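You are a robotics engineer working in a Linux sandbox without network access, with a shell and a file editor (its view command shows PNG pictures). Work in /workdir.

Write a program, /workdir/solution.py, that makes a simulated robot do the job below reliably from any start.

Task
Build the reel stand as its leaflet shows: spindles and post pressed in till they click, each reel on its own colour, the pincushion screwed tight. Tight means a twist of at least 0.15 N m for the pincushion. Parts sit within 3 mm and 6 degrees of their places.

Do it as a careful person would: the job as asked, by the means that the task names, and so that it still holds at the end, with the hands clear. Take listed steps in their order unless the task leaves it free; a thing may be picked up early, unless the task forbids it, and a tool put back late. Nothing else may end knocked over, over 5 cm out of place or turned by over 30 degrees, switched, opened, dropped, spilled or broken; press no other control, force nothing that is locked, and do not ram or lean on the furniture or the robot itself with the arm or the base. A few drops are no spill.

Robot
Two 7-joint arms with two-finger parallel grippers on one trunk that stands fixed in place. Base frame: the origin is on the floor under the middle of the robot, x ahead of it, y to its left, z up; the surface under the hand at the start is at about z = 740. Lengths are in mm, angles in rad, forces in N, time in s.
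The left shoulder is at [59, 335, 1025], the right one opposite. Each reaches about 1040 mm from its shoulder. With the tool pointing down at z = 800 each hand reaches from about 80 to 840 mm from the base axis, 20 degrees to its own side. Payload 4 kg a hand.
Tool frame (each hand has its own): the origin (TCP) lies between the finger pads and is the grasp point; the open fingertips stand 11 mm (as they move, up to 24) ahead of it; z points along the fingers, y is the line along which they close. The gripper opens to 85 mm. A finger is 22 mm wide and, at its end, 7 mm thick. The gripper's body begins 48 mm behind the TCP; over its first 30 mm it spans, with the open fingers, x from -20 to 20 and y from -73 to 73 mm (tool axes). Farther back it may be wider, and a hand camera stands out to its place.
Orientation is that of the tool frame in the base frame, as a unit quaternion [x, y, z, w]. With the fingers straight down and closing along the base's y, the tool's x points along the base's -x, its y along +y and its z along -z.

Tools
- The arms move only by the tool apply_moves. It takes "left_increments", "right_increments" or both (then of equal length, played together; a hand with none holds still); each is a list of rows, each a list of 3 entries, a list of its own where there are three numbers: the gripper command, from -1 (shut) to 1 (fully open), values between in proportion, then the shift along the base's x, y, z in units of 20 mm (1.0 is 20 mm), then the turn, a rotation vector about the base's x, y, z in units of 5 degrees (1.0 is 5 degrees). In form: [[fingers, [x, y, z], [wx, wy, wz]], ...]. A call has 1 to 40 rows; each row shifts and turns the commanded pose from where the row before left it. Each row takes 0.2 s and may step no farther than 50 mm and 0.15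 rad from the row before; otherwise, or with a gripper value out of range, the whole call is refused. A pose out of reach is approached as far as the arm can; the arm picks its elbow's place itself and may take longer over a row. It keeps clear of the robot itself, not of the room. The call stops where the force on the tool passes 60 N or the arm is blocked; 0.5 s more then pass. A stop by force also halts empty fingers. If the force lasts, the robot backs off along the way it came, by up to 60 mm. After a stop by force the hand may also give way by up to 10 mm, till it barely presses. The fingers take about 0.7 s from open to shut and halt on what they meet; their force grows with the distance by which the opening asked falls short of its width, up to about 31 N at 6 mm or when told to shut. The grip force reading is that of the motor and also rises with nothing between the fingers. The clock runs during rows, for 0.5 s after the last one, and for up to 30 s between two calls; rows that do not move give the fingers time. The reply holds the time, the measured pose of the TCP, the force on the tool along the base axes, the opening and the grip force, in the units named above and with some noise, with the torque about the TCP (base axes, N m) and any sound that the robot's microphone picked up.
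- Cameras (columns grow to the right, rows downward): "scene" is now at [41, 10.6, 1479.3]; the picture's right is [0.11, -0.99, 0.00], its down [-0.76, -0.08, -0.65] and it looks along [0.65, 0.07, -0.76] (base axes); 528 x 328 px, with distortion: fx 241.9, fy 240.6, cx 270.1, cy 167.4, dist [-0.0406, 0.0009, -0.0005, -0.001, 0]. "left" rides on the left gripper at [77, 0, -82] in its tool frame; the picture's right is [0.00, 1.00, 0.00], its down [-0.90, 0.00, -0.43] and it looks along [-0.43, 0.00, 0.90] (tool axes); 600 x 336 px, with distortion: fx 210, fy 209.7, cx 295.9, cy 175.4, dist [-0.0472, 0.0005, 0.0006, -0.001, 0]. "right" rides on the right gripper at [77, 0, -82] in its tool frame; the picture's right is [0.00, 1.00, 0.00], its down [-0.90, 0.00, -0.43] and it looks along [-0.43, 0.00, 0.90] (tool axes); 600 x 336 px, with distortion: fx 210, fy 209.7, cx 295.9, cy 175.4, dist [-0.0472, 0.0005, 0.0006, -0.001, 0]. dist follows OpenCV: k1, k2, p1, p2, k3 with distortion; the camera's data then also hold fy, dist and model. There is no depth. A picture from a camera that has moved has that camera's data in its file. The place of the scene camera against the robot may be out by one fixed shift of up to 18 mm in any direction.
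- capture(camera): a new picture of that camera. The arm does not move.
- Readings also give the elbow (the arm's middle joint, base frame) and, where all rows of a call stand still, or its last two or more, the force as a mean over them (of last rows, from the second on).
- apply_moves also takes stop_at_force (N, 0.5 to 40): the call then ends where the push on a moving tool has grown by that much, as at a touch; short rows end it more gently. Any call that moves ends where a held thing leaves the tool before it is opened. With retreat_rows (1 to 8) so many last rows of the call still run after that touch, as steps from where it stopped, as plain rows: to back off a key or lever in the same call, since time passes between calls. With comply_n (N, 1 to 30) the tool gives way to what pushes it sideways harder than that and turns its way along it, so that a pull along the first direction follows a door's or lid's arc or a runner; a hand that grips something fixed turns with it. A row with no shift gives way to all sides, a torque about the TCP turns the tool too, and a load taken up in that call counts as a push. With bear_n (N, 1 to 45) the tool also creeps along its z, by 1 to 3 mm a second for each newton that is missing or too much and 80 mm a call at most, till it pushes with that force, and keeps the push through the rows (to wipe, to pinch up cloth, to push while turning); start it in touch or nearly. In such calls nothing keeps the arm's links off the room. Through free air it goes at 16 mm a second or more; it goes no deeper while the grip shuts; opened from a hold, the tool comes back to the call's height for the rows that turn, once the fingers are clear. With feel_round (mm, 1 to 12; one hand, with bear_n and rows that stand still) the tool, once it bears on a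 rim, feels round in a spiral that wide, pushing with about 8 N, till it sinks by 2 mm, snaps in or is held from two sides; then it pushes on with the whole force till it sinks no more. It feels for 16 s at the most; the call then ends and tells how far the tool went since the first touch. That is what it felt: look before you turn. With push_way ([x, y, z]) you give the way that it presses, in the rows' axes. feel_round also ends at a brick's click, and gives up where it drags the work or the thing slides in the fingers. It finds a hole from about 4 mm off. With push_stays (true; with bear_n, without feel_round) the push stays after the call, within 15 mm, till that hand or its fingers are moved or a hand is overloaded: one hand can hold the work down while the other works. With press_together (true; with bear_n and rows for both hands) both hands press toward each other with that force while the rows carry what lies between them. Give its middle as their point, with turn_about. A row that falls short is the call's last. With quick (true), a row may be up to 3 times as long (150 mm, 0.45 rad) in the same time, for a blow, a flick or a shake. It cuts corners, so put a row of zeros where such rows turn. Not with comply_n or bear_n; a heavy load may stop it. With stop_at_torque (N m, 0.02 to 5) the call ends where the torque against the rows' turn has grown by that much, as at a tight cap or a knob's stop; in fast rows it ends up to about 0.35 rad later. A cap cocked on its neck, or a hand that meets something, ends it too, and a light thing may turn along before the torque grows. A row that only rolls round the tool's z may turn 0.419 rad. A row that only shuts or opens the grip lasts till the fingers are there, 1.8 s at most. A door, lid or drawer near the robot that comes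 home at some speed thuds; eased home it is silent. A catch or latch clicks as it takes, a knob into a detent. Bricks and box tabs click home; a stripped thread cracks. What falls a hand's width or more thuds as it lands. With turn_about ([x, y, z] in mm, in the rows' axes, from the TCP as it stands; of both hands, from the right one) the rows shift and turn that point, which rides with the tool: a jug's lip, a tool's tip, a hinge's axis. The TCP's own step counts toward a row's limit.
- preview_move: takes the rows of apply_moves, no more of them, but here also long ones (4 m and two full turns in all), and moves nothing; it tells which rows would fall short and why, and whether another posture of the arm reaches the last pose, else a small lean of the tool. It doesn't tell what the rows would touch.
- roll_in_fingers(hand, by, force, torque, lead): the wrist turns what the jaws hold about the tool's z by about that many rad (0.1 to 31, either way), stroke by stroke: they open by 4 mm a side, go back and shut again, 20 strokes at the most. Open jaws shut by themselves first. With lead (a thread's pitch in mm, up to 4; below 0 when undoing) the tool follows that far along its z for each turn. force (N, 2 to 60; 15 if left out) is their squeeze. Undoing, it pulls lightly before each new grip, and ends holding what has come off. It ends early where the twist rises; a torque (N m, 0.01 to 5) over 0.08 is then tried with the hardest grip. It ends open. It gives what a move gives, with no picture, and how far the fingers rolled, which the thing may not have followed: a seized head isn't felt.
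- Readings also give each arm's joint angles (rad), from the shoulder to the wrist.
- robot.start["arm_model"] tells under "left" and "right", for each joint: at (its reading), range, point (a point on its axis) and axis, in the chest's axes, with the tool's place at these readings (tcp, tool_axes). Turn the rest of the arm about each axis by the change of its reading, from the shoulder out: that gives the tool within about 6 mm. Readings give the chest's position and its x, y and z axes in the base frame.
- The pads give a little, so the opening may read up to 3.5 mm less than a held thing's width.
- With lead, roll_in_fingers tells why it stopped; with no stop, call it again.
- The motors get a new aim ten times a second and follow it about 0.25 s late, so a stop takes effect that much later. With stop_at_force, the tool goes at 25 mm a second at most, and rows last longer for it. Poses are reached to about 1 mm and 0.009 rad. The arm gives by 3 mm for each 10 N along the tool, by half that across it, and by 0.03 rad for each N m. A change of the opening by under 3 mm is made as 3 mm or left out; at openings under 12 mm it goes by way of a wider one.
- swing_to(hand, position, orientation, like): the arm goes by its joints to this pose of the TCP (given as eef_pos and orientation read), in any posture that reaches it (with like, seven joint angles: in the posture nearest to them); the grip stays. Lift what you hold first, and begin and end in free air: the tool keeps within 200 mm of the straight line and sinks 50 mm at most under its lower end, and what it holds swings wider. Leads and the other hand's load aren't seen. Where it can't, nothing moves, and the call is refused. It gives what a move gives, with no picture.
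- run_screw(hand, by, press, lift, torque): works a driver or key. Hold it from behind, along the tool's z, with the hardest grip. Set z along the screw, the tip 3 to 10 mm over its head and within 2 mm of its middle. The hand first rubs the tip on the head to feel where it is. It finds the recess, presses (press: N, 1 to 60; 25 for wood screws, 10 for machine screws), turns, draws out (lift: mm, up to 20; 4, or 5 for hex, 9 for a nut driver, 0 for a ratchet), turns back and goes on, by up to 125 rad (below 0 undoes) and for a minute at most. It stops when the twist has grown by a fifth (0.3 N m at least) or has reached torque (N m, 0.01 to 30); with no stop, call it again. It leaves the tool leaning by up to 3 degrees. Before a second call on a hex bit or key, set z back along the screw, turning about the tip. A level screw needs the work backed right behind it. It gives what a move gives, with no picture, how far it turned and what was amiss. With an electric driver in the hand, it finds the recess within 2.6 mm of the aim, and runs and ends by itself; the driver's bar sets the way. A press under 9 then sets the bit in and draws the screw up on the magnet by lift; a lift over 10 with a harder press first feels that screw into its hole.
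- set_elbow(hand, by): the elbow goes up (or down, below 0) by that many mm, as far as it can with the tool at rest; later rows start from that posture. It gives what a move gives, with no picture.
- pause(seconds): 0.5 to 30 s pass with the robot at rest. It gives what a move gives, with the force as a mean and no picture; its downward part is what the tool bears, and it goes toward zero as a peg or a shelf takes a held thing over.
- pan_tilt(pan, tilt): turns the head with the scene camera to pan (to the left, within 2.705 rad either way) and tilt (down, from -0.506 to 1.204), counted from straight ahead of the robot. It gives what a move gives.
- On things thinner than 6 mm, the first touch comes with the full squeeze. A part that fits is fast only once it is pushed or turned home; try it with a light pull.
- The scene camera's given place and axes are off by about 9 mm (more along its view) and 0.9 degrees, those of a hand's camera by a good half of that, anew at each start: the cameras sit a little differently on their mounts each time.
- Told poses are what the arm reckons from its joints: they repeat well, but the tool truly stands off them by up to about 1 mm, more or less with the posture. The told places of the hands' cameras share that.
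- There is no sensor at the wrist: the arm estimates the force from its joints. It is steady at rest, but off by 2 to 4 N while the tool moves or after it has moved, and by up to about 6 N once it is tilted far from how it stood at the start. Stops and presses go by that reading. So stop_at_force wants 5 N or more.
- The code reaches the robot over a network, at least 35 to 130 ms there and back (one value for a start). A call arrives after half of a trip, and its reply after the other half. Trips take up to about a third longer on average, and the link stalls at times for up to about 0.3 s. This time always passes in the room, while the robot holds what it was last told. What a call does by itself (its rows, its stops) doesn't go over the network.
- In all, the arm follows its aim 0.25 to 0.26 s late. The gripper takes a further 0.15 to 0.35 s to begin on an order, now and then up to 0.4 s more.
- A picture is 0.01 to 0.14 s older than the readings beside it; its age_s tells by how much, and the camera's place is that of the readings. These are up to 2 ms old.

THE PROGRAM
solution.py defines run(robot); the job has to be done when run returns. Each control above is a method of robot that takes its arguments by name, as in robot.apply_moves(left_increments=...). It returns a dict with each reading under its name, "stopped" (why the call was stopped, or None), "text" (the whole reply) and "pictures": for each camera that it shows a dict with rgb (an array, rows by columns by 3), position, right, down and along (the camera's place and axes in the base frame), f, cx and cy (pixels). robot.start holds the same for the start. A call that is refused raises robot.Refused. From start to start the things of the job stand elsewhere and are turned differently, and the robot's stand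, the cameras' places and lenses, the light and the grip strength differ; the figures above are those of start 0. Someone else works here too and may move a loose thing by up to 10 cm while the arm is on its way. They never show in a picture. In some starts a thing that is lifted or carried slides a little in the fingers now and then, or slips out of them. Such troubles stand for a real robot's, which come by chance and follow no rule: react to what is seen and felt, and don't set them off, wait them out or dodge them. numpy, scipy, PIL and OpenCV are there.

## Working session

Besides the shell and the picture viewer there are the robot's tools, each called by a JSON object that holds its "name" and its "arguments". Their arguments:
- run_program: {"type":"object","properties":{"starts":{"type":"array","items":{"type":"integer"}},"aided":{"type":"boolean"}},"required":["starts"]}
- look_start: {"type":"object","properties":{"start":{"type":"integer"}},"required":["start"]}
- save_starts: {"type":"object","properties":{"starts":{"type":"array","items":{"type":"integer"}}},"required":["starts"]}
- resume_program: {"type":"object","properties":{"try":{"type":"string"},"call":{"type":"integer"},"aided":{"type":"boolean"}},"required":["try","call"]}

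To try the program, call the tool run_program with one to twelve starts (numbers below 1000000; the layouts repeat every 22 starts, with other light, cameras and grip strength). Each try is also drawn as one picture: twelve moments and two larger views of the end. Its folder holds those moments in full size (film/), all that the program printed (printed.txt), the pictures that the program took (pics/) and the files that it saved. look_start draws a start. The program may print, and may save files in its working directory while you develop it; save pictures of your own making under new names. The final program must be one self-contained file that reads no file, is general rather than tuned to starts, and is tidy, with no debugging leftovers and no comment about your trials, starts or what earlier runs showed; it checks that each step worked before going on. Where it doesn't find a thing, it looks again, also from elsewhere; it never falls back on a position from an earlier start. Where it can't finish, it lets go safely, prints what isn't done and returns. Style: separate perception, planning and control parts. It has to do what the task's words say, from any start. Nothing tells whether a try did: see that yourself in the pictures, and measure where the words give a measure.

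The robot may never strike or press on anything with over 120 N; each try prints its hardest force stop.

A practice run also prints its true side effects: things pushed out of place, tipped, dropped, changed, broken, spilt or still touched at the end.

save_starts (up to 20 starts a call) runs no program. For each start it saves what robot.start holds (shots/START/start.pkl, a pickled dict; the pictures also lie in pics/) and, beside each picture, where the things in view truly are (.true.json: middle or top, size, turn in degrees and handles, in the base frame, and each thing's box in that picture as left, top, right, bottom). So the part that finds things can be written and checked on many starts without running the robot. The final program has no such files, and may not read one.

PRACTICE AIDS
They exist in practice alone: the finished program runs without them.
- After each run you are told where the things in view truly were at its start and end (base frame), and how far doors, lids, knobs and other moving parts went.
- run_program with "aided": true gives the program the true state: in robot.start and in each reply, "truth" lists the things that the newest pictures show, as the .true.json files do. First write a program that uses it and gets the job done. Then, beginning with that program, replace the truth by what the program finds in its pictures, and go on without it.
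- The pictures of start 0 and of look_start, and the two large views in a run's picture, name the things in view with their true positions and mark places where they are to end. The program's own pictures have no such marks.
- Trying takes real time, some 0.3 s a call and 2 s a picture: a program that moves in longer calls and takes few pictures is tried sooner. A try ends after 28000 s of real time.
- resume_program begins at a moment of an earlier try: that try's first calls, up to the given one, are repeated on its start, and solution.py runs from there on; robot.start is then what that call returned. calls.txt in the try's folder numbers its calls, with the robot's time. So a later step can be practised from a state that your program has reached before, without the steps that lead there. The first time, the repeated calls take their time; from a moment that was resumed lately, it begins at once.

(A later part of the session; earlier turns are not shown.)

```bash
cd /workdir && cat src/c_find.py src/d_parts.py
```

```text
# ======================================================================================
# Perception: the base and the cameras' mounts
# ======================================================================================

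RING = [circle(21.3, BASE_TOP, "vivid", count=32)]


class Chart:
    """A level grid over the table on which views are laid out and compared."""

    def __init__(self, step):
        self.step = step
        self.xs, self.ys = np.arange(440, 900, step), np.arange(-640, 640, step)

    def lay(self, view, height, image):
        """An image as it falls on a level above the table, and where it is valid."""
        pixels = view.project(plane(self.xs, self.ys, TABLE_Z + height))
        return view.sample(pixels, image), view.sample(pixels, view.free)

    def ring_mean(self, values, valid, inner, outer, stretch=0, yaw=0):
        """The mean over a ring round each cell, and the share of the ring that is valid.

        The ring may be stretched to an oval, both ways along yaw.
        """
        offsets = around(np.ceil((outer + stretch) / self.step)) * self.step
        along, across, _ = abs(turn(-yaw).apply(offsets)).T
        radius = np.hypot(np.maximum(along - stretch, 0), across).reshape(round(len(offsets) ** 0.5), -1)
        kernel = ((radius >= inner) & (radius <= outer)).astype(np.float32)
        share, total = (cv2.filter2D(a, -1, kernel / kernel.sum(), borderType=cv2.BORDER_CONSTANT)
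                        for a in (valid, values * valid))
        return total / np.maximum(share, 0.05), share

    def standing_out(self, views, height, measure, inside, outside, cap, *oval):
        """By how much a measure of colour is higher in one ring than in another, over all views."""
        total = weight = 0
        for view in views:
            laid = self.lay(view, height, measure(view.rgb))
            (first, share), (second, rest) = (self.ring_mean(*laid, *r, *oval) for r in (inside, outside))
            away = np.hypot(self.xs[:, None] - view.camera.pos[0], self.ys - view.camera.pos[1])
            trust = (share > 0.75) * (rest > 0.4) / (1 + (away / 250) ** 4)
            total, weight = total + trust * np.clip(first - second, -cap, cap) / cap, weight + trust
        return total / (weight + 0.05)

    def peaks(self, score, least, apart):
        """Places and scores of the highest cells, the best first."""
        score, found = score.copy(), []
        while score.max() > least and len(found) < 24:
            i, j = np.unravel_index(score.argmax(), score.shape)
            found.append((np.array([self.xs[i], self.ys[j], TABLE_Z]), float(score[i, j])))
            score[np.hypot(self.xs[:, None] - self.xs[i], self.ys - self.ys[j]) < apart] = -np.inf
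        return found

    def pattern(self, score, points, yaws, least):
        """The pose at which a set of points collects the highest mean score, or None."""
        pose = None
        for yaw in yaws:
            steps = (turn(yaw).apply(points)[:, :2] / self.step).round().astype(int)
            mean = np.mean([np.roll(score, -step, (0, 1)) for step in steps], 0)
            for place, least in self.peaks(mean, least, np.inf):
                pose = upright(place, yaw)
        return pose


def vividness(rgb):
    return np.ptp(rgb, axis=-1)


def spot_base(views):
    """A rough pose of the base by its six vivid rings, or None."""
    chart = Chart(3.0)
    rings = chart.standing_out(views, BASE_TOP, vividness, (8, 18), (24, 29), 0.2)
    return chart.pattern(rings, HOLES, range(0, 60, 3), 0.42)


def ring_pixels(view, base):
    """The middles of the rings that the view shows whole, by their number."""
    found = {}
    for k, place in enumerate(base(HOLES)):
        if view.shows(place + RING[0].points).mean() > 0.8:
            pose, met = fit([view], RING, upright(place), play((9, 9, 9)), 12)
            if met > 0.75:
                found[k] = view.project(pose(BASE_TOP * UP))
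    return found


def finger_edges():
    """The outlines of the open fingers' pads and grey strips, in the tool frame."""
    lines = [((11, 43.75, 6), (11, 43.75, -25), "light", 12),
             ((11, 49, -25), (11, 49, -2), "light", 10),
             ((11, 49, 8), (11, 43.75, 8), "blue", 5),
             ((9, 42.35, 10.1), (-7, 42.35, 10.1), "dark", 8),
             ((-10.55, 42.35, 4), (-10.55, 42.35, -22), "dark", 10)]
    mirror = np.array([1, -1, 1])
    return [line(a, b, channel, count) for a, b, channel, count in lines] \
        + [line(b * mirror, a * mirror, channel, count) for a, b, channel, count in lines]


def finger_pixels(views):
    """Where the open pads lie in the picture, as pairs of a tool point and its pixel."""
    view = copy(views[0])
    view.rgb = np.median([each.rgb for each in views], 0)
    view.free = np.ones_like(view.free)
    shifts = view.tool.rot.apply(around(6, 0.5)[:, [2, 0, 1]])
    start = view.tool.shifted(shifts[edge_scores([view], finger_edges(), view.tool, shifts).argmax()])
    pose, met = fit([view], finger_edges(), start, play((3, 3, 3), (0, 0, 0.3), view.tool.rot), 2.5)
    pads = np.array([[5.0, 44, -8], [5.0, -44, -8]])
    return list(zip(pads, view.project(pose(pads)))) if met > 0.7 else []


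def calibrate(views, base):
    """Sets the mount of a camera's views by the base's rings and by its own fingers.

    Gives the mount, the base's pose and the remaining error in pixels.
    """
    rings = [(view, ring_pixels(view, base)) for view in views]
    rings = [(view, found) for view, found in rings if len(found) >= 3]
    if len(rings) < 3:
        return np.zeros(6), base, np.inf

    def misses(x, fingers):
        for view in views:
            view.set_mount(x[:6])
        middles = upright(x[6:9], x[9])(HOLES + BASE_TOP * UP)
        slack = x[10:].reshape(-1, 3)
        seen = [view.project(middles[k] + off) - pixel
                for (view, found), off in zip(rings, slack) for k, pixel in found.items()]
        seen += [views[0].project(views[0].tool(point)) - pixel for point, pixel in fingers]
        return np.r_[np.ravel(seen) / 0.15, x[:3] / 6, x[3:6] / 0.015, slack.ravel() / 0.7,
                     (x[8] - TABLE_Z) / 3]

    x = np.r_[np.zeros(6), base.pos, base.yaw, np.zeros(3 * len(rings))]
    x = least_squares(misses, x, x_scale="jac", args=([],)).x
    x = least_squares(misses, x, x_scale="jac", loss="soft_l1", f_scale=3,
                      args=(finger_pixels(views),)).x
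    error = 0.15 * np.median(abs(misses(x, [])[:2 * sum(len(found) for _, found in rings)]))
    return x[:6], upright(x[6:9], x[9]), error


# ======================================================================================
# Perception: the parts
# ======================================================================================

RACK_HOLES = np.outer(np.arange(6) - 2.5, [RACK_PITCH, 0, 0])
RACK_RIM = corners(1, RACK_TOP) * [122, 20, 1]
OUTLINES = {
    "base": [circle(21.3, BASE_TOP, "vivid", hole, 24) for hole in HOLES]
            + [circle(105, BASE_TOP, "dull", count=90)],
    "rack": [line(RACK_RIM[k - 1], RACK_RIM[k], "blue", 8 if k % 2 else 30) for k in range(4)],
    "spindle": [circle(2.1, SPINDLE_LENGTH, "green", count=16)],
    "reel": [circle(18, REEL_HEIGHT), circle(5, REEL_HEIGHT, "dark", count=24)],
    "post": square(14, POST_SHOULDER) + square(8, POST_NECK - 1.5, count=5) + square(14, 0)
            + uprights(14, 0, POST_SHOULDER) + uprights(8, POST_SHOULDER, POST_NECK, 3)
            + [circle(3, POST_HEIGHT, count=12)],
    "disc": [circle(52, DISC_PLATE, count=48)] + square(8.5, DISC_HEIGHT, "dark", 5)
            + [circle(1.7, DISC_HEIGHT, "green", pin, 10) for pin in PINS],
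    "bobbin": [circle(10.5, BOBBIN_HEIGHT), circle(3.2, BOBBIN_HEIGHT, "dark", count=18)],
    "cushion": [Dome(22.3, 17, CUSHION_RIM, "pink")],
}
FOOT_OUTLINES = {
    "spindle": [circle(4, 2, "brass", count=32)],
    "reel": [circle(18, 0, "wood")],
    "bobbin": [circle(10.5, 0, "light")],
}
LYING_OUTLINES = {
    "spindle": flanks(4, 0, SPINDLE_LENGTH) + [circle(3.8, 0.5, count=24), Dome(4, 4, SPINDLE_LENGTH - 4, "any")],
    "reel": flanks(16.5, FLANGE, REEL_HEIGHT - FLANGE)
            + [circle(18, z, count=24) for z in (0, FLANGE, REEL_HEIGHT - FLANGE, REEL_HEIGHT)],
    "post": OUTLINES["post"],
    "cushion": OUTLINES["cushion"] + flanks(22, 0, CUSHION_RIM) + [circle(22, z) for z in (0, 20)],
}
SYMMETRY = {"base": 60, "rack": 180, "post": 90, "disc": 90}
SURE = 0.45


def lightness(rgb):
    return rgb.mean(-1)


def blueness(rgb):
    return rgb[..., 2].copy()


def greyness(rgb):
    return rgb.min(-1) / (rgb.max(-1) + 0.05)


def pinkness(rgb):
    return np.minimum(rgb[..., 0] - rgb[..., 1], 2 * (rgb[..., 2] - rgb[..., 1]))


def yellowness(rgb):
    return rgb[..., 1] - rgb[..., 2]


def dyedness(rgb):
    """How far a colour is from that of wood, whatever the light on it."""
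    return np.linalg.norm(rgb / (rgb.sum(-1, keepdims=True) + 0.05) - WOOD / WOOD.sum(), axis=-1).astype(np.float32)


def nearest_views(views, point, count, things=()):
    """The views that show a point from closest by."""
    good = [view for view in views if view.shows(point + around(5, 5), things).mean() > 0.7]
    return sorted(good, key=lambda view: np.linalg.norm(view.camera.pos - point))[:count]


def settle(views, thing, reach, things=(), swing=0):
    """Fits a thing at rest to the views, up to reach mm and swing degrees from its pose.

    Gives the pose and the share of the outline that was met.
    """
    edges, pose = (LYING_OUTLINES if thing.lies else OUTLINES)[thing.kind], thing.pose
    others, turns = [other for other in things if other is not thing], thing.lies or thing.kind in SYMMETRY
    shifts, best = around(reach, 1.0 if reach < 7 or thing.kind == "spindle" else 1.5), -np.inf
    for angle in np.arange(-swing, swing + 1, 5.0) if turns else [0.0]:
        tried = thing.pose.turned(turn(angle), thing.middle)
        scores = edge_scores(views, edges, tried, shifts, others, thing.kind)
        if scores.max() > best:
            best, pose = scores.max(), tried.shifted(shifts[scores.argmax()])
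    ways = play((3, 3, 0), (0, 0, 4 * turns))
    return fit(views, edges, pose, ways, 2.5, others, thing.kind, pose(thing.height / 2 * UP))


def spot_standing(views, kind, floor):
    """Places at a height above the table that look like a standing thing of that kind.

    Gives each as a thing, a score, and how far off its place and turn may be.
    """
    chart = Chart(2.0)

    def stands_out(height, *rings):
        return chart.standing_out(views, floor + height, *rings)

    if kind == "reel":
        score = np.minimum(stands_out(REEL_HEIGHT, lightness, (7, 16), (0, 3.5), 0.3),
                           2 * stands_out(REEL_HEIGHT, blueness, (8, 16), (20, 26), 0.1))
    elif kind == "bobbin":
        score = np.minimum(stands_out(BOBBIN_HEIGHT, greyness, (4, 9), (14, 20), 0.3),
                           stands_out(BOBBIN_HEIGHT, lightness, (5, 9), (0, 2), 0.15))
    elif kind == "disc":
        score = stands_out(DISC_HEIGHT, lightness, (20, 48), (0, 7), 0.1)
        if not floor:
            score = np.minimum(score, stands_out(DISC_PLATE, vividness, (57, 66), (20, 48), 0.25))
    elif kind == "cushion":
        score = stands_out(CUSHION_RIM + 3, pinkness, (0, 20), (25, 32), 0.7)
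    elif kind == "post":
        sides = np.mean([stands_out(z, blueness, (22, 30), (0, 10), 0.1) for z in (20, 50, 80)], 0)
        score = np.minimum(sides + 0.25, stands_out(POST_HEIGHT - 4, greyness, (0, 3), (7, 13), 0.2))
    else:
        return []
    return [(Thing(kind, upright(place + floor * UP)), score, 4, 45)
            for place, score in chart.peaks(score, 0.4, 1.6 * Thing(kind, upright(UP)).radius)]


def spot_lying(views, kind, floor):
    """The same for a thing that lies on its side."""
    chart = Chart(2.0)
    stands_out = partial(chart.standing_out, views, floor + SOLIDS[kind][0].half[0])
    if kind == "reel":
        score = stands_out(dyedness, (0, 14), (23, 29), 0.12)
        return [(lying(kind, place + floor * UP, 0), s, 4, 90) for place, s in chart.peaks(score, 0.4, 30)]
    if kind == "cushion":
        score = stands_out(pinkness, (0, 12), (24, 30), 0.7)
        return [(lying(kind, place - 10 * heading(yaw) + floor * UP, yaw), s, 6, 20)
                for place, s in chart.peaks(score, 0.4, 40) for yaw in range(0, 360, 45)]
    if kind not in LYING_OUTLINES:
        return []
    rings = (yellowness, (0, 2), (6, 10), 0.25, 34) if kind == "spindle" else (blueness, (0, 11), (17, 22), 0.22, 34)
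    yaws = np.arange(0, 180, 7.5)
    scores = np.array([stands_out(*rings, yaw) for yaw in yaws])
    found = []
    for place, score in chart.peaks(scores.max(0), 0.4, 40):
        yaw = yaws[scores[:, chart.xs == place[0], chart.ys == place[1]].argmax()]
        ways = [(yaw, 0)] if kind == "spindle" else [(yaw, 17), (yaw + 180, 17)]
        found += [(lying(kind, place + neck * heading(way) + floor * UP, way), score, 6, 5) for way, neck in ways]
    return found


def find_things(views, kind, count, table, known, thorough):
    """Up to count things of a kind, clear of the known ones.

    They stand on the table. Where too few plainly do, a thorough search goes on to things that
    have fallen over or landed on the base or the disc.
    """
    floors = [None] + [thing for thing in known if thing.kind in ("base", "disc")]
    found = {}
    for floor, spot in product(floors, (spot_standing, spot_lying)):
        height = floor.pose(SOLIDS[floor.kind][0].high * UP)[2] - TABLE_Z if floor else 0
        for thing, score, reach, swing in spot(views, kind, height):
            inset = floor.radius - np.hypot(*(thing.middle - floor.middle)[:2]) if floor \
                else table.inset(thing.middle) + 25
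            if inset > 0 and not any(overlap(thing, other) for other in known if other is not floor):
                thing.pose, met = settle(nearest_views(views, thing.top, 3, known), thing, reach, known, swing)
                if DBG is not None: DBG.append((thing, score, met))  # DEBUG
                if met > SURE:
                    found[thing] = met * score * (1 if inset > 17 else 0.5)
        if not thorough or sum(worth > 0.6 for worth in found.values()) >= count:
            break
    things = []
    for thing in sorted(found, key=found.get, reverse=True):
        if not any(overlap(thing, other) for other in things):
            things.append(thing)
    return things[:count]


DBG = None  # DEBUG
def overlap(thing, other):
    return other.distance(thing.middle if thing.lies else thing.pose(8 * UP)) < 0.6 * thing.radius


def find_rack(views):
    """The block that holds the spindles, found by its row of holes, or None."""
    chart = Chart(2.0)
    holes = chart.standing_out(views, RACK_TOP, blueness, (8, 16), (0, 4), 0.25)
    pose = chart.pattern(holes, RACK_HOLES, range(-90, 90, 1), 0.45)
    if pose is None:
        return None
    rack = Thing("rack", pose)
    rack.pose, met = settle(nearest_views(views, rack.top, 3), rack, 4)
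    return rack if met > SURE else None


def rack_seats(rack):
    return [upright(foot) for foot in rack.pose(RACK_HOLES + RACK_FLOOR * UP)]


def find_spindles(views, rack, count, table, known, thorough):
    """The spindles in the rack, whose holes don't show black, and any that lie about."""
    def filled(spindle):
        mouth = spindle.pose((RACK_TOP - RACK_FLOOR) * UP)
        return np.median([view.sample(view.project(mouth + around(1.5, 1.5)))[:, 0].mean()
                          for view in nearest_views(views, mouth, 3)] or 0)

    standing = sorted((Thing("spindle", seat) for seat in rack_seats(rack)), key=filled, reverse=True)[:count]
    doubtful = sum(filled(spindle) < 0.34 for spindle in standing)
    fallen = find_things(views, "spindle", doubtful, table, known, True) if doubtful and thorough else []
    return standing[:count - len(fallen)] + fallen


def settle_spindle(view, spindle, reach):
    """The pose of a spindle in the rack, leaning in its hole as its top shows, and the share met."""
    standing = Thing("spindle", upright(spindle.pose.pos))
    pose, met = settle([view], standing, reach)
    hole = standing.pose(10 * UP)
    return standing.pose.turned(tipping(pose(SPINDLE_LENGTH * UP) - hole), hole), met


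def hue(rgb):
    red, green, blue = rgb
    return np.degrees(np.arctan2(np.sqrt(3) * (green - blue), 2 * red - green - blue))


def seen_hue(views, points, things):
    """The hue of the more vivid half of what the views show at these points."""
    rgb = np.vstack([view.sample(view.project(points))[view.shows(points, things)] for view in views])
    purity = 1 - greyness(rgb)
    return hue(np.median(rgb[purity >= np.median(purity)], 0)) if len(rgb) > 5 else np.nan


def ring_hues(views, base):
    return [seen_hue(views, hole + circle(14, BASE_TOP).points, []) for hole in base(HOLES)]


def name_reels(views, reels, hues, things):
    """Gives each reel the number of the ring of its colour; hues maps free rings to their hue."""
    thread = np.vstack([circle(16.5, z).points for z in (14, 20, 26, 32)])
    own = np.array([seen_hue(views, reel.pose(thread), things) for reel in reels])
    apart = np.nan_to_num(wrap(own[:, None] - np.array(list(hues.values()))), nan=0.0)
    for reel, ring in zip(*linear_sum_assignment(apart ** 2)):
        reels[reel].ring = list(hues)[ring]


def align_with_tenon(views, base):
    """The base's pose, turned by whole ring steps so that its axes are those of the square tenon."""
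    near = nearest_views(views, base(TENON_TOP * UP), 4)
    edges = square(7, TENON_TOP) + square(8, BASE_TOP)
    poses = [base.turned(turn(angle), base.pos) for angle in (0, 60, 120)]
    return max(poses, key=lambda pose: edge_scores(near, edges, pose, around(1), kind="base").max())


@dataclass
class Table:
    """Two opposite corners of the table top, and how far ahead the cards at its back begin."""
    low: np.ndarray
    high: np.ndarray
    back: float

    def inset(self, place):
        """How far a place lies inside the table's edges."""
        return min(*(place[:2] - self.low), *(self.high - place[:2]))

    def gap_to_cards(self, points):
        return self.back + 0.2 * (points[..., 2] - TABLE_Z) - points[..., 0]


def find_table(views, base):
    chart = Chart(3.0)
    wood = paper = seen = 0
    for view in views:
        rgb, valid = chart.lay(view, 0, view.rgb)
        shares = rgb / (rgb[..., :1] + 1e-3)
        wood = wood + valid * (abs(shares - WOOD / WOOD[0]).max(-1) < 0.1)
        paper = paper + valid * (greyness(rgb) > 0.65)
        seen = seen + valid
    wood, paper = (ndimage.binary_opening(a > 0.5 * seen, np.ones((4, 4))) for a in (wood, paper))
    patches = ndimage.label(ndimage.binary_closing(wood, np.ones((3, 3))))[0]
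    near = np.hypot(chart.xs[:, None] - base.pos[0], chart.ys - base.pos[1]) < 200
    rows, columns = np.nonzero(np.isin(patches, np.unique(patches[near & wood])) & wood)
    top = np.stack([chart.xs[rows], chart.ys[columns]], -1)
    cards = paper & (chart.xs[:, None] > base.pos[0] + 90) & (abs(chart.ys - base.pos[1]) < 330)
    back = chart.xs[cards.sum(1) > 15]
    return Table(top.min(0), top.max(0), back.min() if len(back) else np.inf)


def stand_outline(eye, base, mounted):
    """The edges of the base and of the parts on it, in the base's frame."""
    edges = list(OUTLINES["base"])
    for part in mounted:
        local = base.pose.inv() * part.pose
        for edge in (edge.seen_from(part.pose.inv()(eye)) for edge in OUTLINES[part.kind]):
            edges.append(replace(edge, points=local(edge.points), tangents=local.rot.apply(edge.tangents)))
    return edges


def fit_stand(views, base, mounted, others, turns=(0,), shift=np.zeros(3)):
    """The pose of the base by its own outline and those of the parts on it, and the share met.

    It may have moved by about that shift, and turned by about one of the turns.
    """
    edges, fits = stand_outline(views[0].camera.pos, base, mounted), []
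    for angle in turns:
        stand = [replace(part, pose=part.pose.turned(turn(angle), base.pose.pos).shifted(shift))
                 for part in [base] + mounted]
        fits.append(fit(views, edges, stand[0].pose, play((3, 3, 1), (0, 0, 3)), 5, stand + others))
        if fits[-1][1] > 0.7:
            break
    return max(fits, key=lambda found: found[1])


def find_stand(views, base, mounted):
    """The pose of the base after it may have been pushed aside, and the share met."""
    chart = Chart(3.0)
    rim = chart.standing_out(views, BASE_TOP, vividness, (108, 118), (96, 103), 0.2)
    rim[np.hypot(chart.xs[:, None] - base.pose.pos[0], chart.ys - base.pose.pos[1]) > 130] = 0
    shifts = [np.zeros(3)] + [(place - base.pose.pos) * [1, 1, 0] for place, _ in chart.peaks(rim, 0.2, 12)[:2]]
    turns = sorted(np.arange(-24, 25, 6), key=abs)
    fits = [fit_stand(views, base, mounted, [], turns, shift) for shift in shifts] if views else []
    return max(fits, key=lambda found: found[1], default=(base.pose, 0.0))


def fit_held(view, kind, hold):
    """How a held thing sits in the fingers: its pose in the tool frame and the share met.

    It may have slid down between the pads or swung about the line on which they close; that is
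    believed only where it explains the picture clearly better.
    """
    edges = OUTLINES[kind] + FOOT_OUTLINES.get(kind, [])
    pivot, level = view.tool(PAD_MIDDLE), turn(view.tool.yaw)
    ways = play((0.7, 0.5, 0.4), (0.5, 1, 0.3), level)
    refine = partial(fit, [view], edges, ways=ways, reach=2, kind=kind, pivot=pivot)
    slides = np.array([(x, 0, z) for x in np.arange(-4, 4.5) for z in np.arange(-26, 3.0)])
    best = -np.inf
    for swing in np.arange(-14, 15, 2.0):
        swung = (view.tool * hold).turned(Rotation.from_rotvec(level.apply([0, np.radians(swing), 0])), pivot)
        scores = edge_scores([view], edges, swung, level.apply(slides), kind=kind)
        scores -= 0.05 * np.linalg.norm(slides / [1.2, 1, 7], axis=1) + 0.02 * abs(swing)
        if scores.max() > best:
            best, slid = scores.max(), swung.shifted(level.apply(slides[scores.argmax()]))
    kept, moved = refine(view.tool * hold), refine(slid)
    pose, met = moved if moved[1] > kept[1] + 0.15 else kept
    return view.tool.inv() * pose, met
```

```bash
cd /workdir && cat src/e_plan.py src/e_up.py src/f_arm.py
```

```text
# ======================================================================================
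# Planning
# ======================================================================================

PITCHES = (15, 20, 25, 30, 35, 40, 45)


class Trouble(Exception):
    """A step can't be planned, or didn't go as planned."""


@dataclass(eq=False)
class Slot:
    """A place on the stand for a kind of thing, given relative to the part in another slot."""
    kind: str
    carrier: "Slot"
    offset: np.ndarray
    ring: int = -1
    part: Thing = None
    home: bool = False

    @property
    def seat(self):
        return upright(self.carrier.part.pose(self.offset), self.carrier.part.pose.yaw)


def list_slots(base):
    """The places on the stand in the leaflet's order; within a step, the farthest first."""
    def far_first(points):
        return np.argsort(-base.pose(points)[:, 0])

    ground = Slot("base", None, np.zeros(3), part=base)
    spindles = [Slot("spindle", ground, HOLES[k] + HOLE_FLOOR * UP, k) for k in far_first(HOLES)]
    reels = [Slot("reel", slot, (BASE_TOP - HOLE_FLOOR) * UP, slot.ring) for slot in spindles]
    post = Slot("post", ground, BASE_TOP * UP)
    disc = Slot("disc", post, POST_SHOULDER * UP)
    bobbins = [Slot("bobbin", disc, PINS[k] + DISC_PLATE * UP) for k in far_first(PINS)]
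    return spindles + reels + [post, disc] + bobbins + [Slot("cushion", post, CUSHION_SEAT * UP)]


def choose(loose, slot, attempt):
    """The thing to take for a slot: the nearest that fits, and another one at each new attempt."""
    fitting = [thing for thing in loose if thing.kind == slot.kind and not thing.lies
               and (slot.kind != "reel" or thing.ring == slot.ring)]
    if not fitting:
        raise Trouble(f"no {slot.kind} stands in sight")
    return sorted(fitting, key=lambda thing: thing.pose.pos[0])[attempt % len(fitting)]


@dataclass(frozen=True)
class Grip:
    """How a kind of thing is taken: width, room for each finger and the best lean of the hand.

    The thing's axis crosses the pads at depth along the tool, and their lowest corner stays
    at one of the heights above the thing's foot.
    """
    width: float
    room: float
    pitch: float
    depth: float
    heights: tuple

    @property
    def opening(self):
        return self.width + 2 * self.room


GRIPS = {
    "spindle": Grip(8, 9, 25, 5.5, (26,)),
    "reel": Grip(36, 6, 22, 7, (12, 28)),
    "post": Grip(28, 9, 20, 5.5, (56,)),
    "disc": Grip(28, 5, 20, 22, (DISC_PLATE + 2,)),
    "bobbin": Grip(21, 5, 15, 22, (2,)),
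    "cushion": Grip(44, 5, 20, 16, (5,)),
}


def hand_turn(yaw, pitch):
    """The hand leaning by pitch toward yaw, with its camera on the upper side."""
    return turn(yaw) * Rotation.from_euler("y", -pitch, degrees=True) * Rotation.from_quat([1, 0, 0, 0])


def nominal_hold(kind, pitch, height):
    """The pose in the tool frame of a thing that is gripped as planned."""
    rot = hand_turn(0, pitch)
    crossing = rot.apply([0, 0, GRIPS[kind].depth])
    corner = rot.apply([-11, 0, 24])
    return Pose(np.array([-crossing[0], 0, height - corner[2]]), rot).inv()


def centred_hold(tool, pose, pads):
    """The pose in the tool frame of a thing once the fingers have shut on it, pads mm up its axis."""
    local = tool.inv() * pose
    axis = local.rot.apply(UP)
    rot = hand_turn(0, np.degrees(np.arctan2(axis[0], -axis[2]))).inv()
    return Pose(local(pads * UP) * [1, 0, 1] - rot.apply(pads * UP), rot)


@dataclass(frozen=True)
class Reach:
    """What an arm can reach, by the distance of its wrist from its shoulder."""
    shoulder: np.ndarray
    span: float
    hand: float

    def margin(self, tool):
        away = np.linalg.norm(tool([0, 0, -self.hand]) - self.shoulder)
        return min(self.span - 15 - away, away - 255)

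    def bearing(self, place):
        return np.degrees(np.arctan2(place[1] - self.shoulder[1], place[0] - self.shoulder[0]))

    def aloft(self, rot):
        """The tool's pose at a turn of the hand, with the wrist high up where it can turn freely."""
        return Pose(self.shoulder + [420, 0, 260] + rot.apply([0, 0, self.hand]), rot)


def is_askew(tool):
    """Whether the hand leans far, or with its camera on the lower side."""
    camera_rise, _, rise = tool.rot.as_matrix()[2]
    return camera_rise < -0.1 or rise > -0.67


def clearance(tool, opening, things, table):
    """The least gap between the hand and the things or the cards."""
    points = tool(hand_points(opening))
    near = [thing for thing in things if np.linalg.norm(thing.pose.pos[:2] - tool.pos[:2]) < 400]
    return min([table.gap_to_cards(points).min()] + [thing.distance(points).min() for thing in near])


def awkwardness(reach, tools, opening, things, table, lift):
    """A cost for poses of the tool that grows near the end of the arm's reach and near things.

    The hand has to reach lift mm higher too.
    """
    margin = min(reach.margin(tool.shifted(up * UP)) for tool in tools for up in (0, lift))
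    if margin <= 0:
        return np.inf
    gap = min(clearance(tool, opening, things, table) for tool in tools)
    return (max(0, 30 - margin) / 20) ** 2 + (max(0, 7 - gap) / 1.5) ** 2


def best_stance(reach, kind, pose, hold, things, table, lift, sweep=0):
    """The cost and yaw of the best way to stand over a thing at pose, holding it as hold.

    The hand has to turn by sweep either way from there.
    """
    bearing = reach.bearing(pose.pos)
    if kind in SYMMETRY:
        offsets = wrap(pose.yaw - bearing + np.arange(4) * 90.0)
    else:
        offsets = np.arange(-100, 101, 10.0)
    best = np.inf, bearing
    for offset in sorted(offsets[abs(offsets) < 105], key=abs):
        cost = (offset / 45) ** 2
        if cost >= best[0]:
            break
        tools = [upright(pose.pos, bearing + offset + way) * hold.inv() for way in {-sweep, sweep}]
        cost += awkwardness(reach, tools, GRIPS[kind].opening, things, table, lift)
        if cost < best[0]:
            best = cost, bearing + offset
    return best


@dataclass(frozen=True)
class Transfer:
    """Which arm takes a thing, how it holds it, and the thing's yaw to the hand when taken."""
    cost: float
    side: str
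    hold: Pose
    yaw: float


def plan_transfer(reaches, thing, seat, things, table, sweep):
    """The best way to bring a thing to its seat with one lean of the hand, or None."""
    grip, others = GRIPS[thing.kind], [other for other in things if other is not thing]
    plans = []
    for (side, reach), pitch, height in product(reaches.items(), PITCHES, grip.heights):
        hold = nominal_hold(thing.kind, pitch, height)
        take, yaw = best_stance(reach, thing.kind, thing.pose, hold, others, table, 140)
        if np.isfinite(take):
            put, _ = best_stance(reach, thing.kind, seat, hold, others, table, 90, sweep)
            across = max(0, -thing.pose.pos[1] * np.sign(reach.shoulder[1])) / 60
            cost = take + put + across + ((pitch - grip.pitch) / 8) ** 2 + 2 * (height > grip.heights[0])
            plans.append(Transfer(cost, side, hold, yaw))
    return min((plan for plan in plans if np.isfinite(plan.cost)), key=lambda p: p.cost, default=None)


def screwing_stance(reach, cushion, things, table, sweep):
    """The hold and middle yaw with which the hand, as upright as it can be, turns the cushion."""
    others = [other for other in things if other is not cushion]
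    stances = []
    for pitch in PITCHES:
        hold = nominal_hold("cushion", pitch, GRIPS["cushion"].heights[0])
        cost, yaw = best_stance(reach, "cushion", cushion.pose, hold, others, table, 60, sweep)
        stances.append((cost + (pitch / 15) ** 2, hold, yaw))
    return min(stances, key=lambda stance: stance[0])[1:]


def pressing_pose(reach, top):
    """The tool's pose, as upright as the arm reaches, with its shut fingertips on a point."""
    for pitch in range(0, 31, 5):
        rot = hand_turn(reach.bearing(top), pitch)
        tool = Pose(top + rot.apply([pitch / 8, 0, -24]), rot)
        if reach.margin(tool.shifted(20 * UP)) > 0:
            break
    return tool


def safe_height(start, goal, hang, things):
    """The tool's height at which all that hangs from it passes over the things on the way."""
    way = np.linspace(start[:2], goal[:2], 12)
    tops = [thing.top[2] for thing in things
            if np.linalg.norm(way - thing.pose.pos[:2], axis=1).min() < thing.radius + 110]
    return max(tops + [TABLE_Z + 20]) + 16 + hang


def viewpoint(target, yaw, pitch, distance):
    """The tool's pose at which its camera looks at a target from that far."""
    rot = hand_turn(yaw, pitch)
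    return Pose(target - rot.apply(CAMERA_PLACE + distance * CAMERA_AXIS + [15, 0, 0]), rot)


# ======================================================================================
# Planning: a thing that has fallen over
# ======================================================================================

LEANS_AND_HEIGHTS = {
    "spindle": ((75, 66, -38), (32, 42)),
    "reel": ((66, 60, -36), (9,)),
    "post": ((72, 62, -36), (30, 55)),
    "cushion": ((60, -36), (3,)),
}
REVERSIBLE = ("spindle", "reel")


@dataclass(frozen=True)
class Righting:
    """Which arm takes a lying thing, the tool's pose in its frame, its width there and where it goes."""
    cost: float
    side: str
    start: Pose
    grasp: Pose
    width: float
    goal: Pose

    @property
    def opening(self):
        return min(85, self.width + 12)


def lying_grasps(thing):
    """Ways to take a lying thing: the tool's pose in its frame, its width, whether it can stand then.

    To stand it up the fingers close across it, leaning toward its foot. Steeper grasps, and
    those by its two ends, only serve to move it to a better place. Its own x points down.
    """
    leans, heights = LEANS_AND_HEIGHTS[thing.kind]
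    width, below = GRIPS[thing.kind].width, min(SOLIDS[thing.kind][0].half[0] - 0.5, 12)
    for lean, height in product(leans + (90, 110), heights):
        rot = hand_turn(0 if lean > 0 else 180, lean)
        tips = rot.apply(fingertips(width))
        yield Pose(np.array([below - tips[:, 0].max(), 0, height - tips[:, 2].min()]), rot), width, lean < 90
    for lean, yaw in product((0, 15, 30), (90, -90)) if thing.kind in REVERSIBLE else ():
        rot = lying(thing.kind, UP, 0).pose.rot.inv() * hand_turn(yaw, lean)
        low, high = rot.apply(fingertips(thing.height))
        under = low + [0, min(0.5, 0.06 * below) if lean else 0.5, 0] * (high - low)
        yield Pose([below, 0, thing.height / 2] - under, rot), thing.height, False


def free_spots(reach, things, table):
    """A few roomy places on the table near an arm."""
    spots = plane(np.arange(table.low[0] + 65, 740, 15), np.arange(table.low[1] + 65, table.high[1] - 65, 15),
                  TABLE_Z).reshape(-1, 3)
    room = np.min([thing.distance(spots + 5 * UP) for thing in things], 0)
    worth, chosen = np.minimum(room, 80) - abs(spots[:, 1] - reach.shoulder[1]) / 15, []
    for _ in range(4):
        chosen.append(spots[worth.argmax()])
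        worth[np.linalg.norm(spots - chosen[-1], axis=1) < 50] = -np.inf
    return chosen


def resting_poses(kind, stands, reach, things, table):
    """Where a thing may be set down: a standing spindle in an empty hole, all else on the table."""
    if kind == "spindle" and stands:
        spots = [seat.pos for rack in things if rack.kind == "rack" for seat in rack_seats(rack)
                 if all(thing.distance(seat(40 * UP)) > 5 for thing in things)]
    else:
        spots = free_spots(reach, things, table)
    for spot, offset in product(spots, (0, -30, 30, -60, 60)):
        yaw = reach.bearing(spot) + offset
        yield upright(spot, yaw) if stands else lying(kind, spot, yaw + 180).pose


def plan_righting(reaches, thing, things, table):
    """The ways to stand a lying thing up or to lay it where that is easier, the best first."""
    others, plans = [other for other in things if other is not thing], []
    end_for_end = thing.pose.turned(turn(180), thing.middle)
    off_floor = 6 * UP * (thing.pose.pos[2] - thing.radius > TABLE_Z + 5)

    def cost(reach, tool, width):
        backward = max(0, -tool.rot.apply(UP) @ heading(reach.bearing(tool.pos)))
        return (backward / 0.15) ** 2 + awkwardness(reach, [tool], min(85, width + 12), others, table, 80)

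    for (side, reach), start in product(reaches.items(), [thing.pose] + [end_for_end] * (thing.kind in REVERSIBLE)):
        for grasp, width, stands in lying_grasps(thing):
            take = cost(reach, (start * grasp).shifted(off_floor), width)
            if take < 30:
                goals = list(resting_poses(thing.kind, stands, reach, others, table))
                puts = [cost(reach, goal * grasp, width) + k % 5 / 10 for k, goal in enumerate(goals)]
                if min(puts, default=np.inf) < 30:
                    plans.append(Righting(take + min(puts) + 8 * (not stands), side, start, grasp, width,
                                          goals[np.argmin(puts)]))
    return sorted(plans, key=lambda plan: plan.cost)


# ======================================================================================
# Control: one arm
# ======================================================================================

POSTURE = [0.0, 0.5, 0.0, 1.8, 0.0, 0.45, 0.0]
TOUCH = 6.0
SPRING = 1.15


class Arm:
    def __init__(self, robot, side):
        self.robot, self.side = robot, side
        self.sign = 1 if side == "left" else -1
        self.mount = np.zeros(6)
        self.fingers = 1.0
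        self.held, self.width, self.ajar = None, 0.0, 85.0
        self.parked = False
        self.clicks = 0
        self.read(robot.start)
        self.aim = self.pose
        model = robot.start["arm_model"][side]
        joints = np.array(model["point"], float)
        shoulder = robot.start["chest position"] + joints[1] @ np.array(robot.start["chest axes"])
        links = np.linalg.norm(np.diff([*joints[1:6:2], model["tcp"]], axis=0), axis=1)
        self.reach = Reach(shoulder, links[0] + links[1], links[2])

    def read(self, reply):
        self.pose = Pose(np.array(reply[f"{self.side}_eef_pos"], float),
                         Rotation.from_quat(reply[f"{self.side}_orientation"]))
        self.opening = float(np.clip(reply[f"{self.side}_gripper_width"], 0, 85))
        self.twist = reply[f"{self.side}_torque"][2]
        self.stopped = reply["stopped"]
        self.fell_short = "out of reach" in reply["text"]
        self.listen(reply)

    def listen(self, reply):
        self.clicks += any(sound in str(reply.get("heard")) for sound in ("snap", "click"))

    def look(self):
        reply = self.robot.capture(camera=self.side)
        self.listen(reply)
        return View(reply["pictures"][self.side], self.pose, self.opening, self.mount)

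    def follow(self, *poses, pace=40.0, bearing=False, **options):
        """Goes through the poses, pace mm a row at most, and makes sure that a held thing came along.

        Rows count from the commanded pose, which lies off the measured one while the arm is
        bearing on something.
        """
        rows = []
        for start, goal in zip((self.aim,) + poses, poses):
            shift, swing = goal.pos - start.pos, np.degrees((goal.rot * start.rot.inv()).as_rotvec())
            count = int(np.ceil(max(np.linalg.norm(shift) / pace, np.linalg.norm(swing) / 8, 1)))
            rows += [[self.fingers, (shift / count / 20).tolist(), (swing / count / 5).tolist()]] * count
        for first in range(0, len(rows), 40):
            self.read(self.robot.apply_moves(**{f"{self.side}_increments": rows[first:first + 40]},
                                             **options))
            if self.stopped or self.fell_short:
                break
        bearing = bearing and not (self.stopped or self.fell_short) and self.off(poses[-1]) > 1.8
        self.aim, self.parked = poses[-1] if bearing else self.pose, False
        if self.held and not self.holds():
            raise Trouble(f"the {self.held.kind} has left the fingers")

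    def holds(self):
        return abs(self.opening - self.width) < 4

    def off(self, goal):
        """How far the tool is from a pose, counting a degree as a millimetre."""
        return max(np.linalg.norm(goal.pos - self.pose.pos),
                   np.degrees((goal.rot * self.pose.rot.inv()).magnitude()))

    def move(self, goal, pace=40.0, within=3.0):
        """Goes straight to a pose through free air."""
        for _ in range(3):
            if self.off(goal) < min(within, 1.0):
                break
            self.follow(goal, pace=pace)
            if self.stopped:
                raise Trouble(f"the {self.side} arm was stopped: {self.stopped}")
            if self.off(goal) < within:
                break
        if self.off(goal) > 3.0:
            raise Trouble(f"the {self.side} arm fell short by {self.off(goal):.0f} mm")

    def swing(self, goal):
        """Goes to a pose by the joints, which also gives the arm its usual posture."""
        try:
            self.read(self.robot.swing_to(hand=self.side, position=goal.pos.tolist(),
                                          orientation=goal.rot.as_quat().tolist(), like=POSTURE))
        except self.robot.Refused as refusal:
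            raise Trouble(f"the {self.side} arm can't swing there: {refusal}") from refusal
        self.aim, self.parked = self.pose, False

    def feel_to(self, goal, pace, force=TOUCH):
        """Goes straight toward a pose till the push grows by force, and eases off there."""
        self.follow(goal, pace=pace, bearing=True, stop_at_force=force)
        self.ease()

    def feel_down(self, height, pace, force=TOUCH):
        self.feel_to(self.pose.shifted((height - self.pose.pos[2]) * UP), pace, force)

    def ease(self):
        if self.aim is not self.pose:
            self.follow(self.pose)

    def wiggle(self, radius):
        """Bears down lightly and goes once round a small circle, so that a part slips off a rim."""
        down = self.pose.shifted(-4.5 * UP)
        ways = heading(self.pose.yaw + np.arange(180, 571, 30.0))
        self.follow(down, *(down.shifted(radius * way) for way in ways), down, bearing=True)
        self.ease()

    def is_held_down(self):
        """Tries with a light pull whether the held thing is fast."""
        start = self.pose
        self.follow(start.shifted(5 * UP), pace=3, bearing=True)
        fast = self.pose.pos[2] - start.pos[2] < 2.8
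        self.follow(start)
        return fast

    def rise(self, height, pace=30.0):
        """Goes straight up to that height, or as near to it as the arm reaches."""
        for up in np.arange(height - self.pose.pos[2], 1, -10):
            if self.reach.margin(self.pose.shifted(up * UP)) > -10:
                self.move(self.pose.shifted(up * UP), pace)
                break

    def hang(self, tool=None):
        """How far the fingers and what they hold reach below the tool's origin."""
        tool = tool or self.pose
        below = tool.pos[2] - tool(hand_points(0))[:, 2].min()
        return max(below, tool.pos[2] - (tool * self.held.pose).pos[2] + 8) if self.held else below

    def ask_opening(self, opening):
        """Sets the opening that the fingers take during the next move."""
        self.held = None
        self.fingers = float(np.clip(opening / 42.5 - 1, -1, 1))

    def set_opening(self, opening):
        self.ask_opening(opening)
        self.follow(self.pose)

    def grip(self, thing, width):
        """Shuts the fingers on a thing of that width."""
        self.width, self.ajar = width, (self.fingers + 1) * 42.5
        self.set_opening(0)
        if not self.holds():
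            self.release()
            raise Trouble(f"the fingers missed the {thing.kind}")
        self.held = replace(thing, pose=self.pose.inv() * thing.pose)

    def release(self):
        """Opens the fingers as far as they were before the grip."""
        self.set_opening(self.ajar)
```

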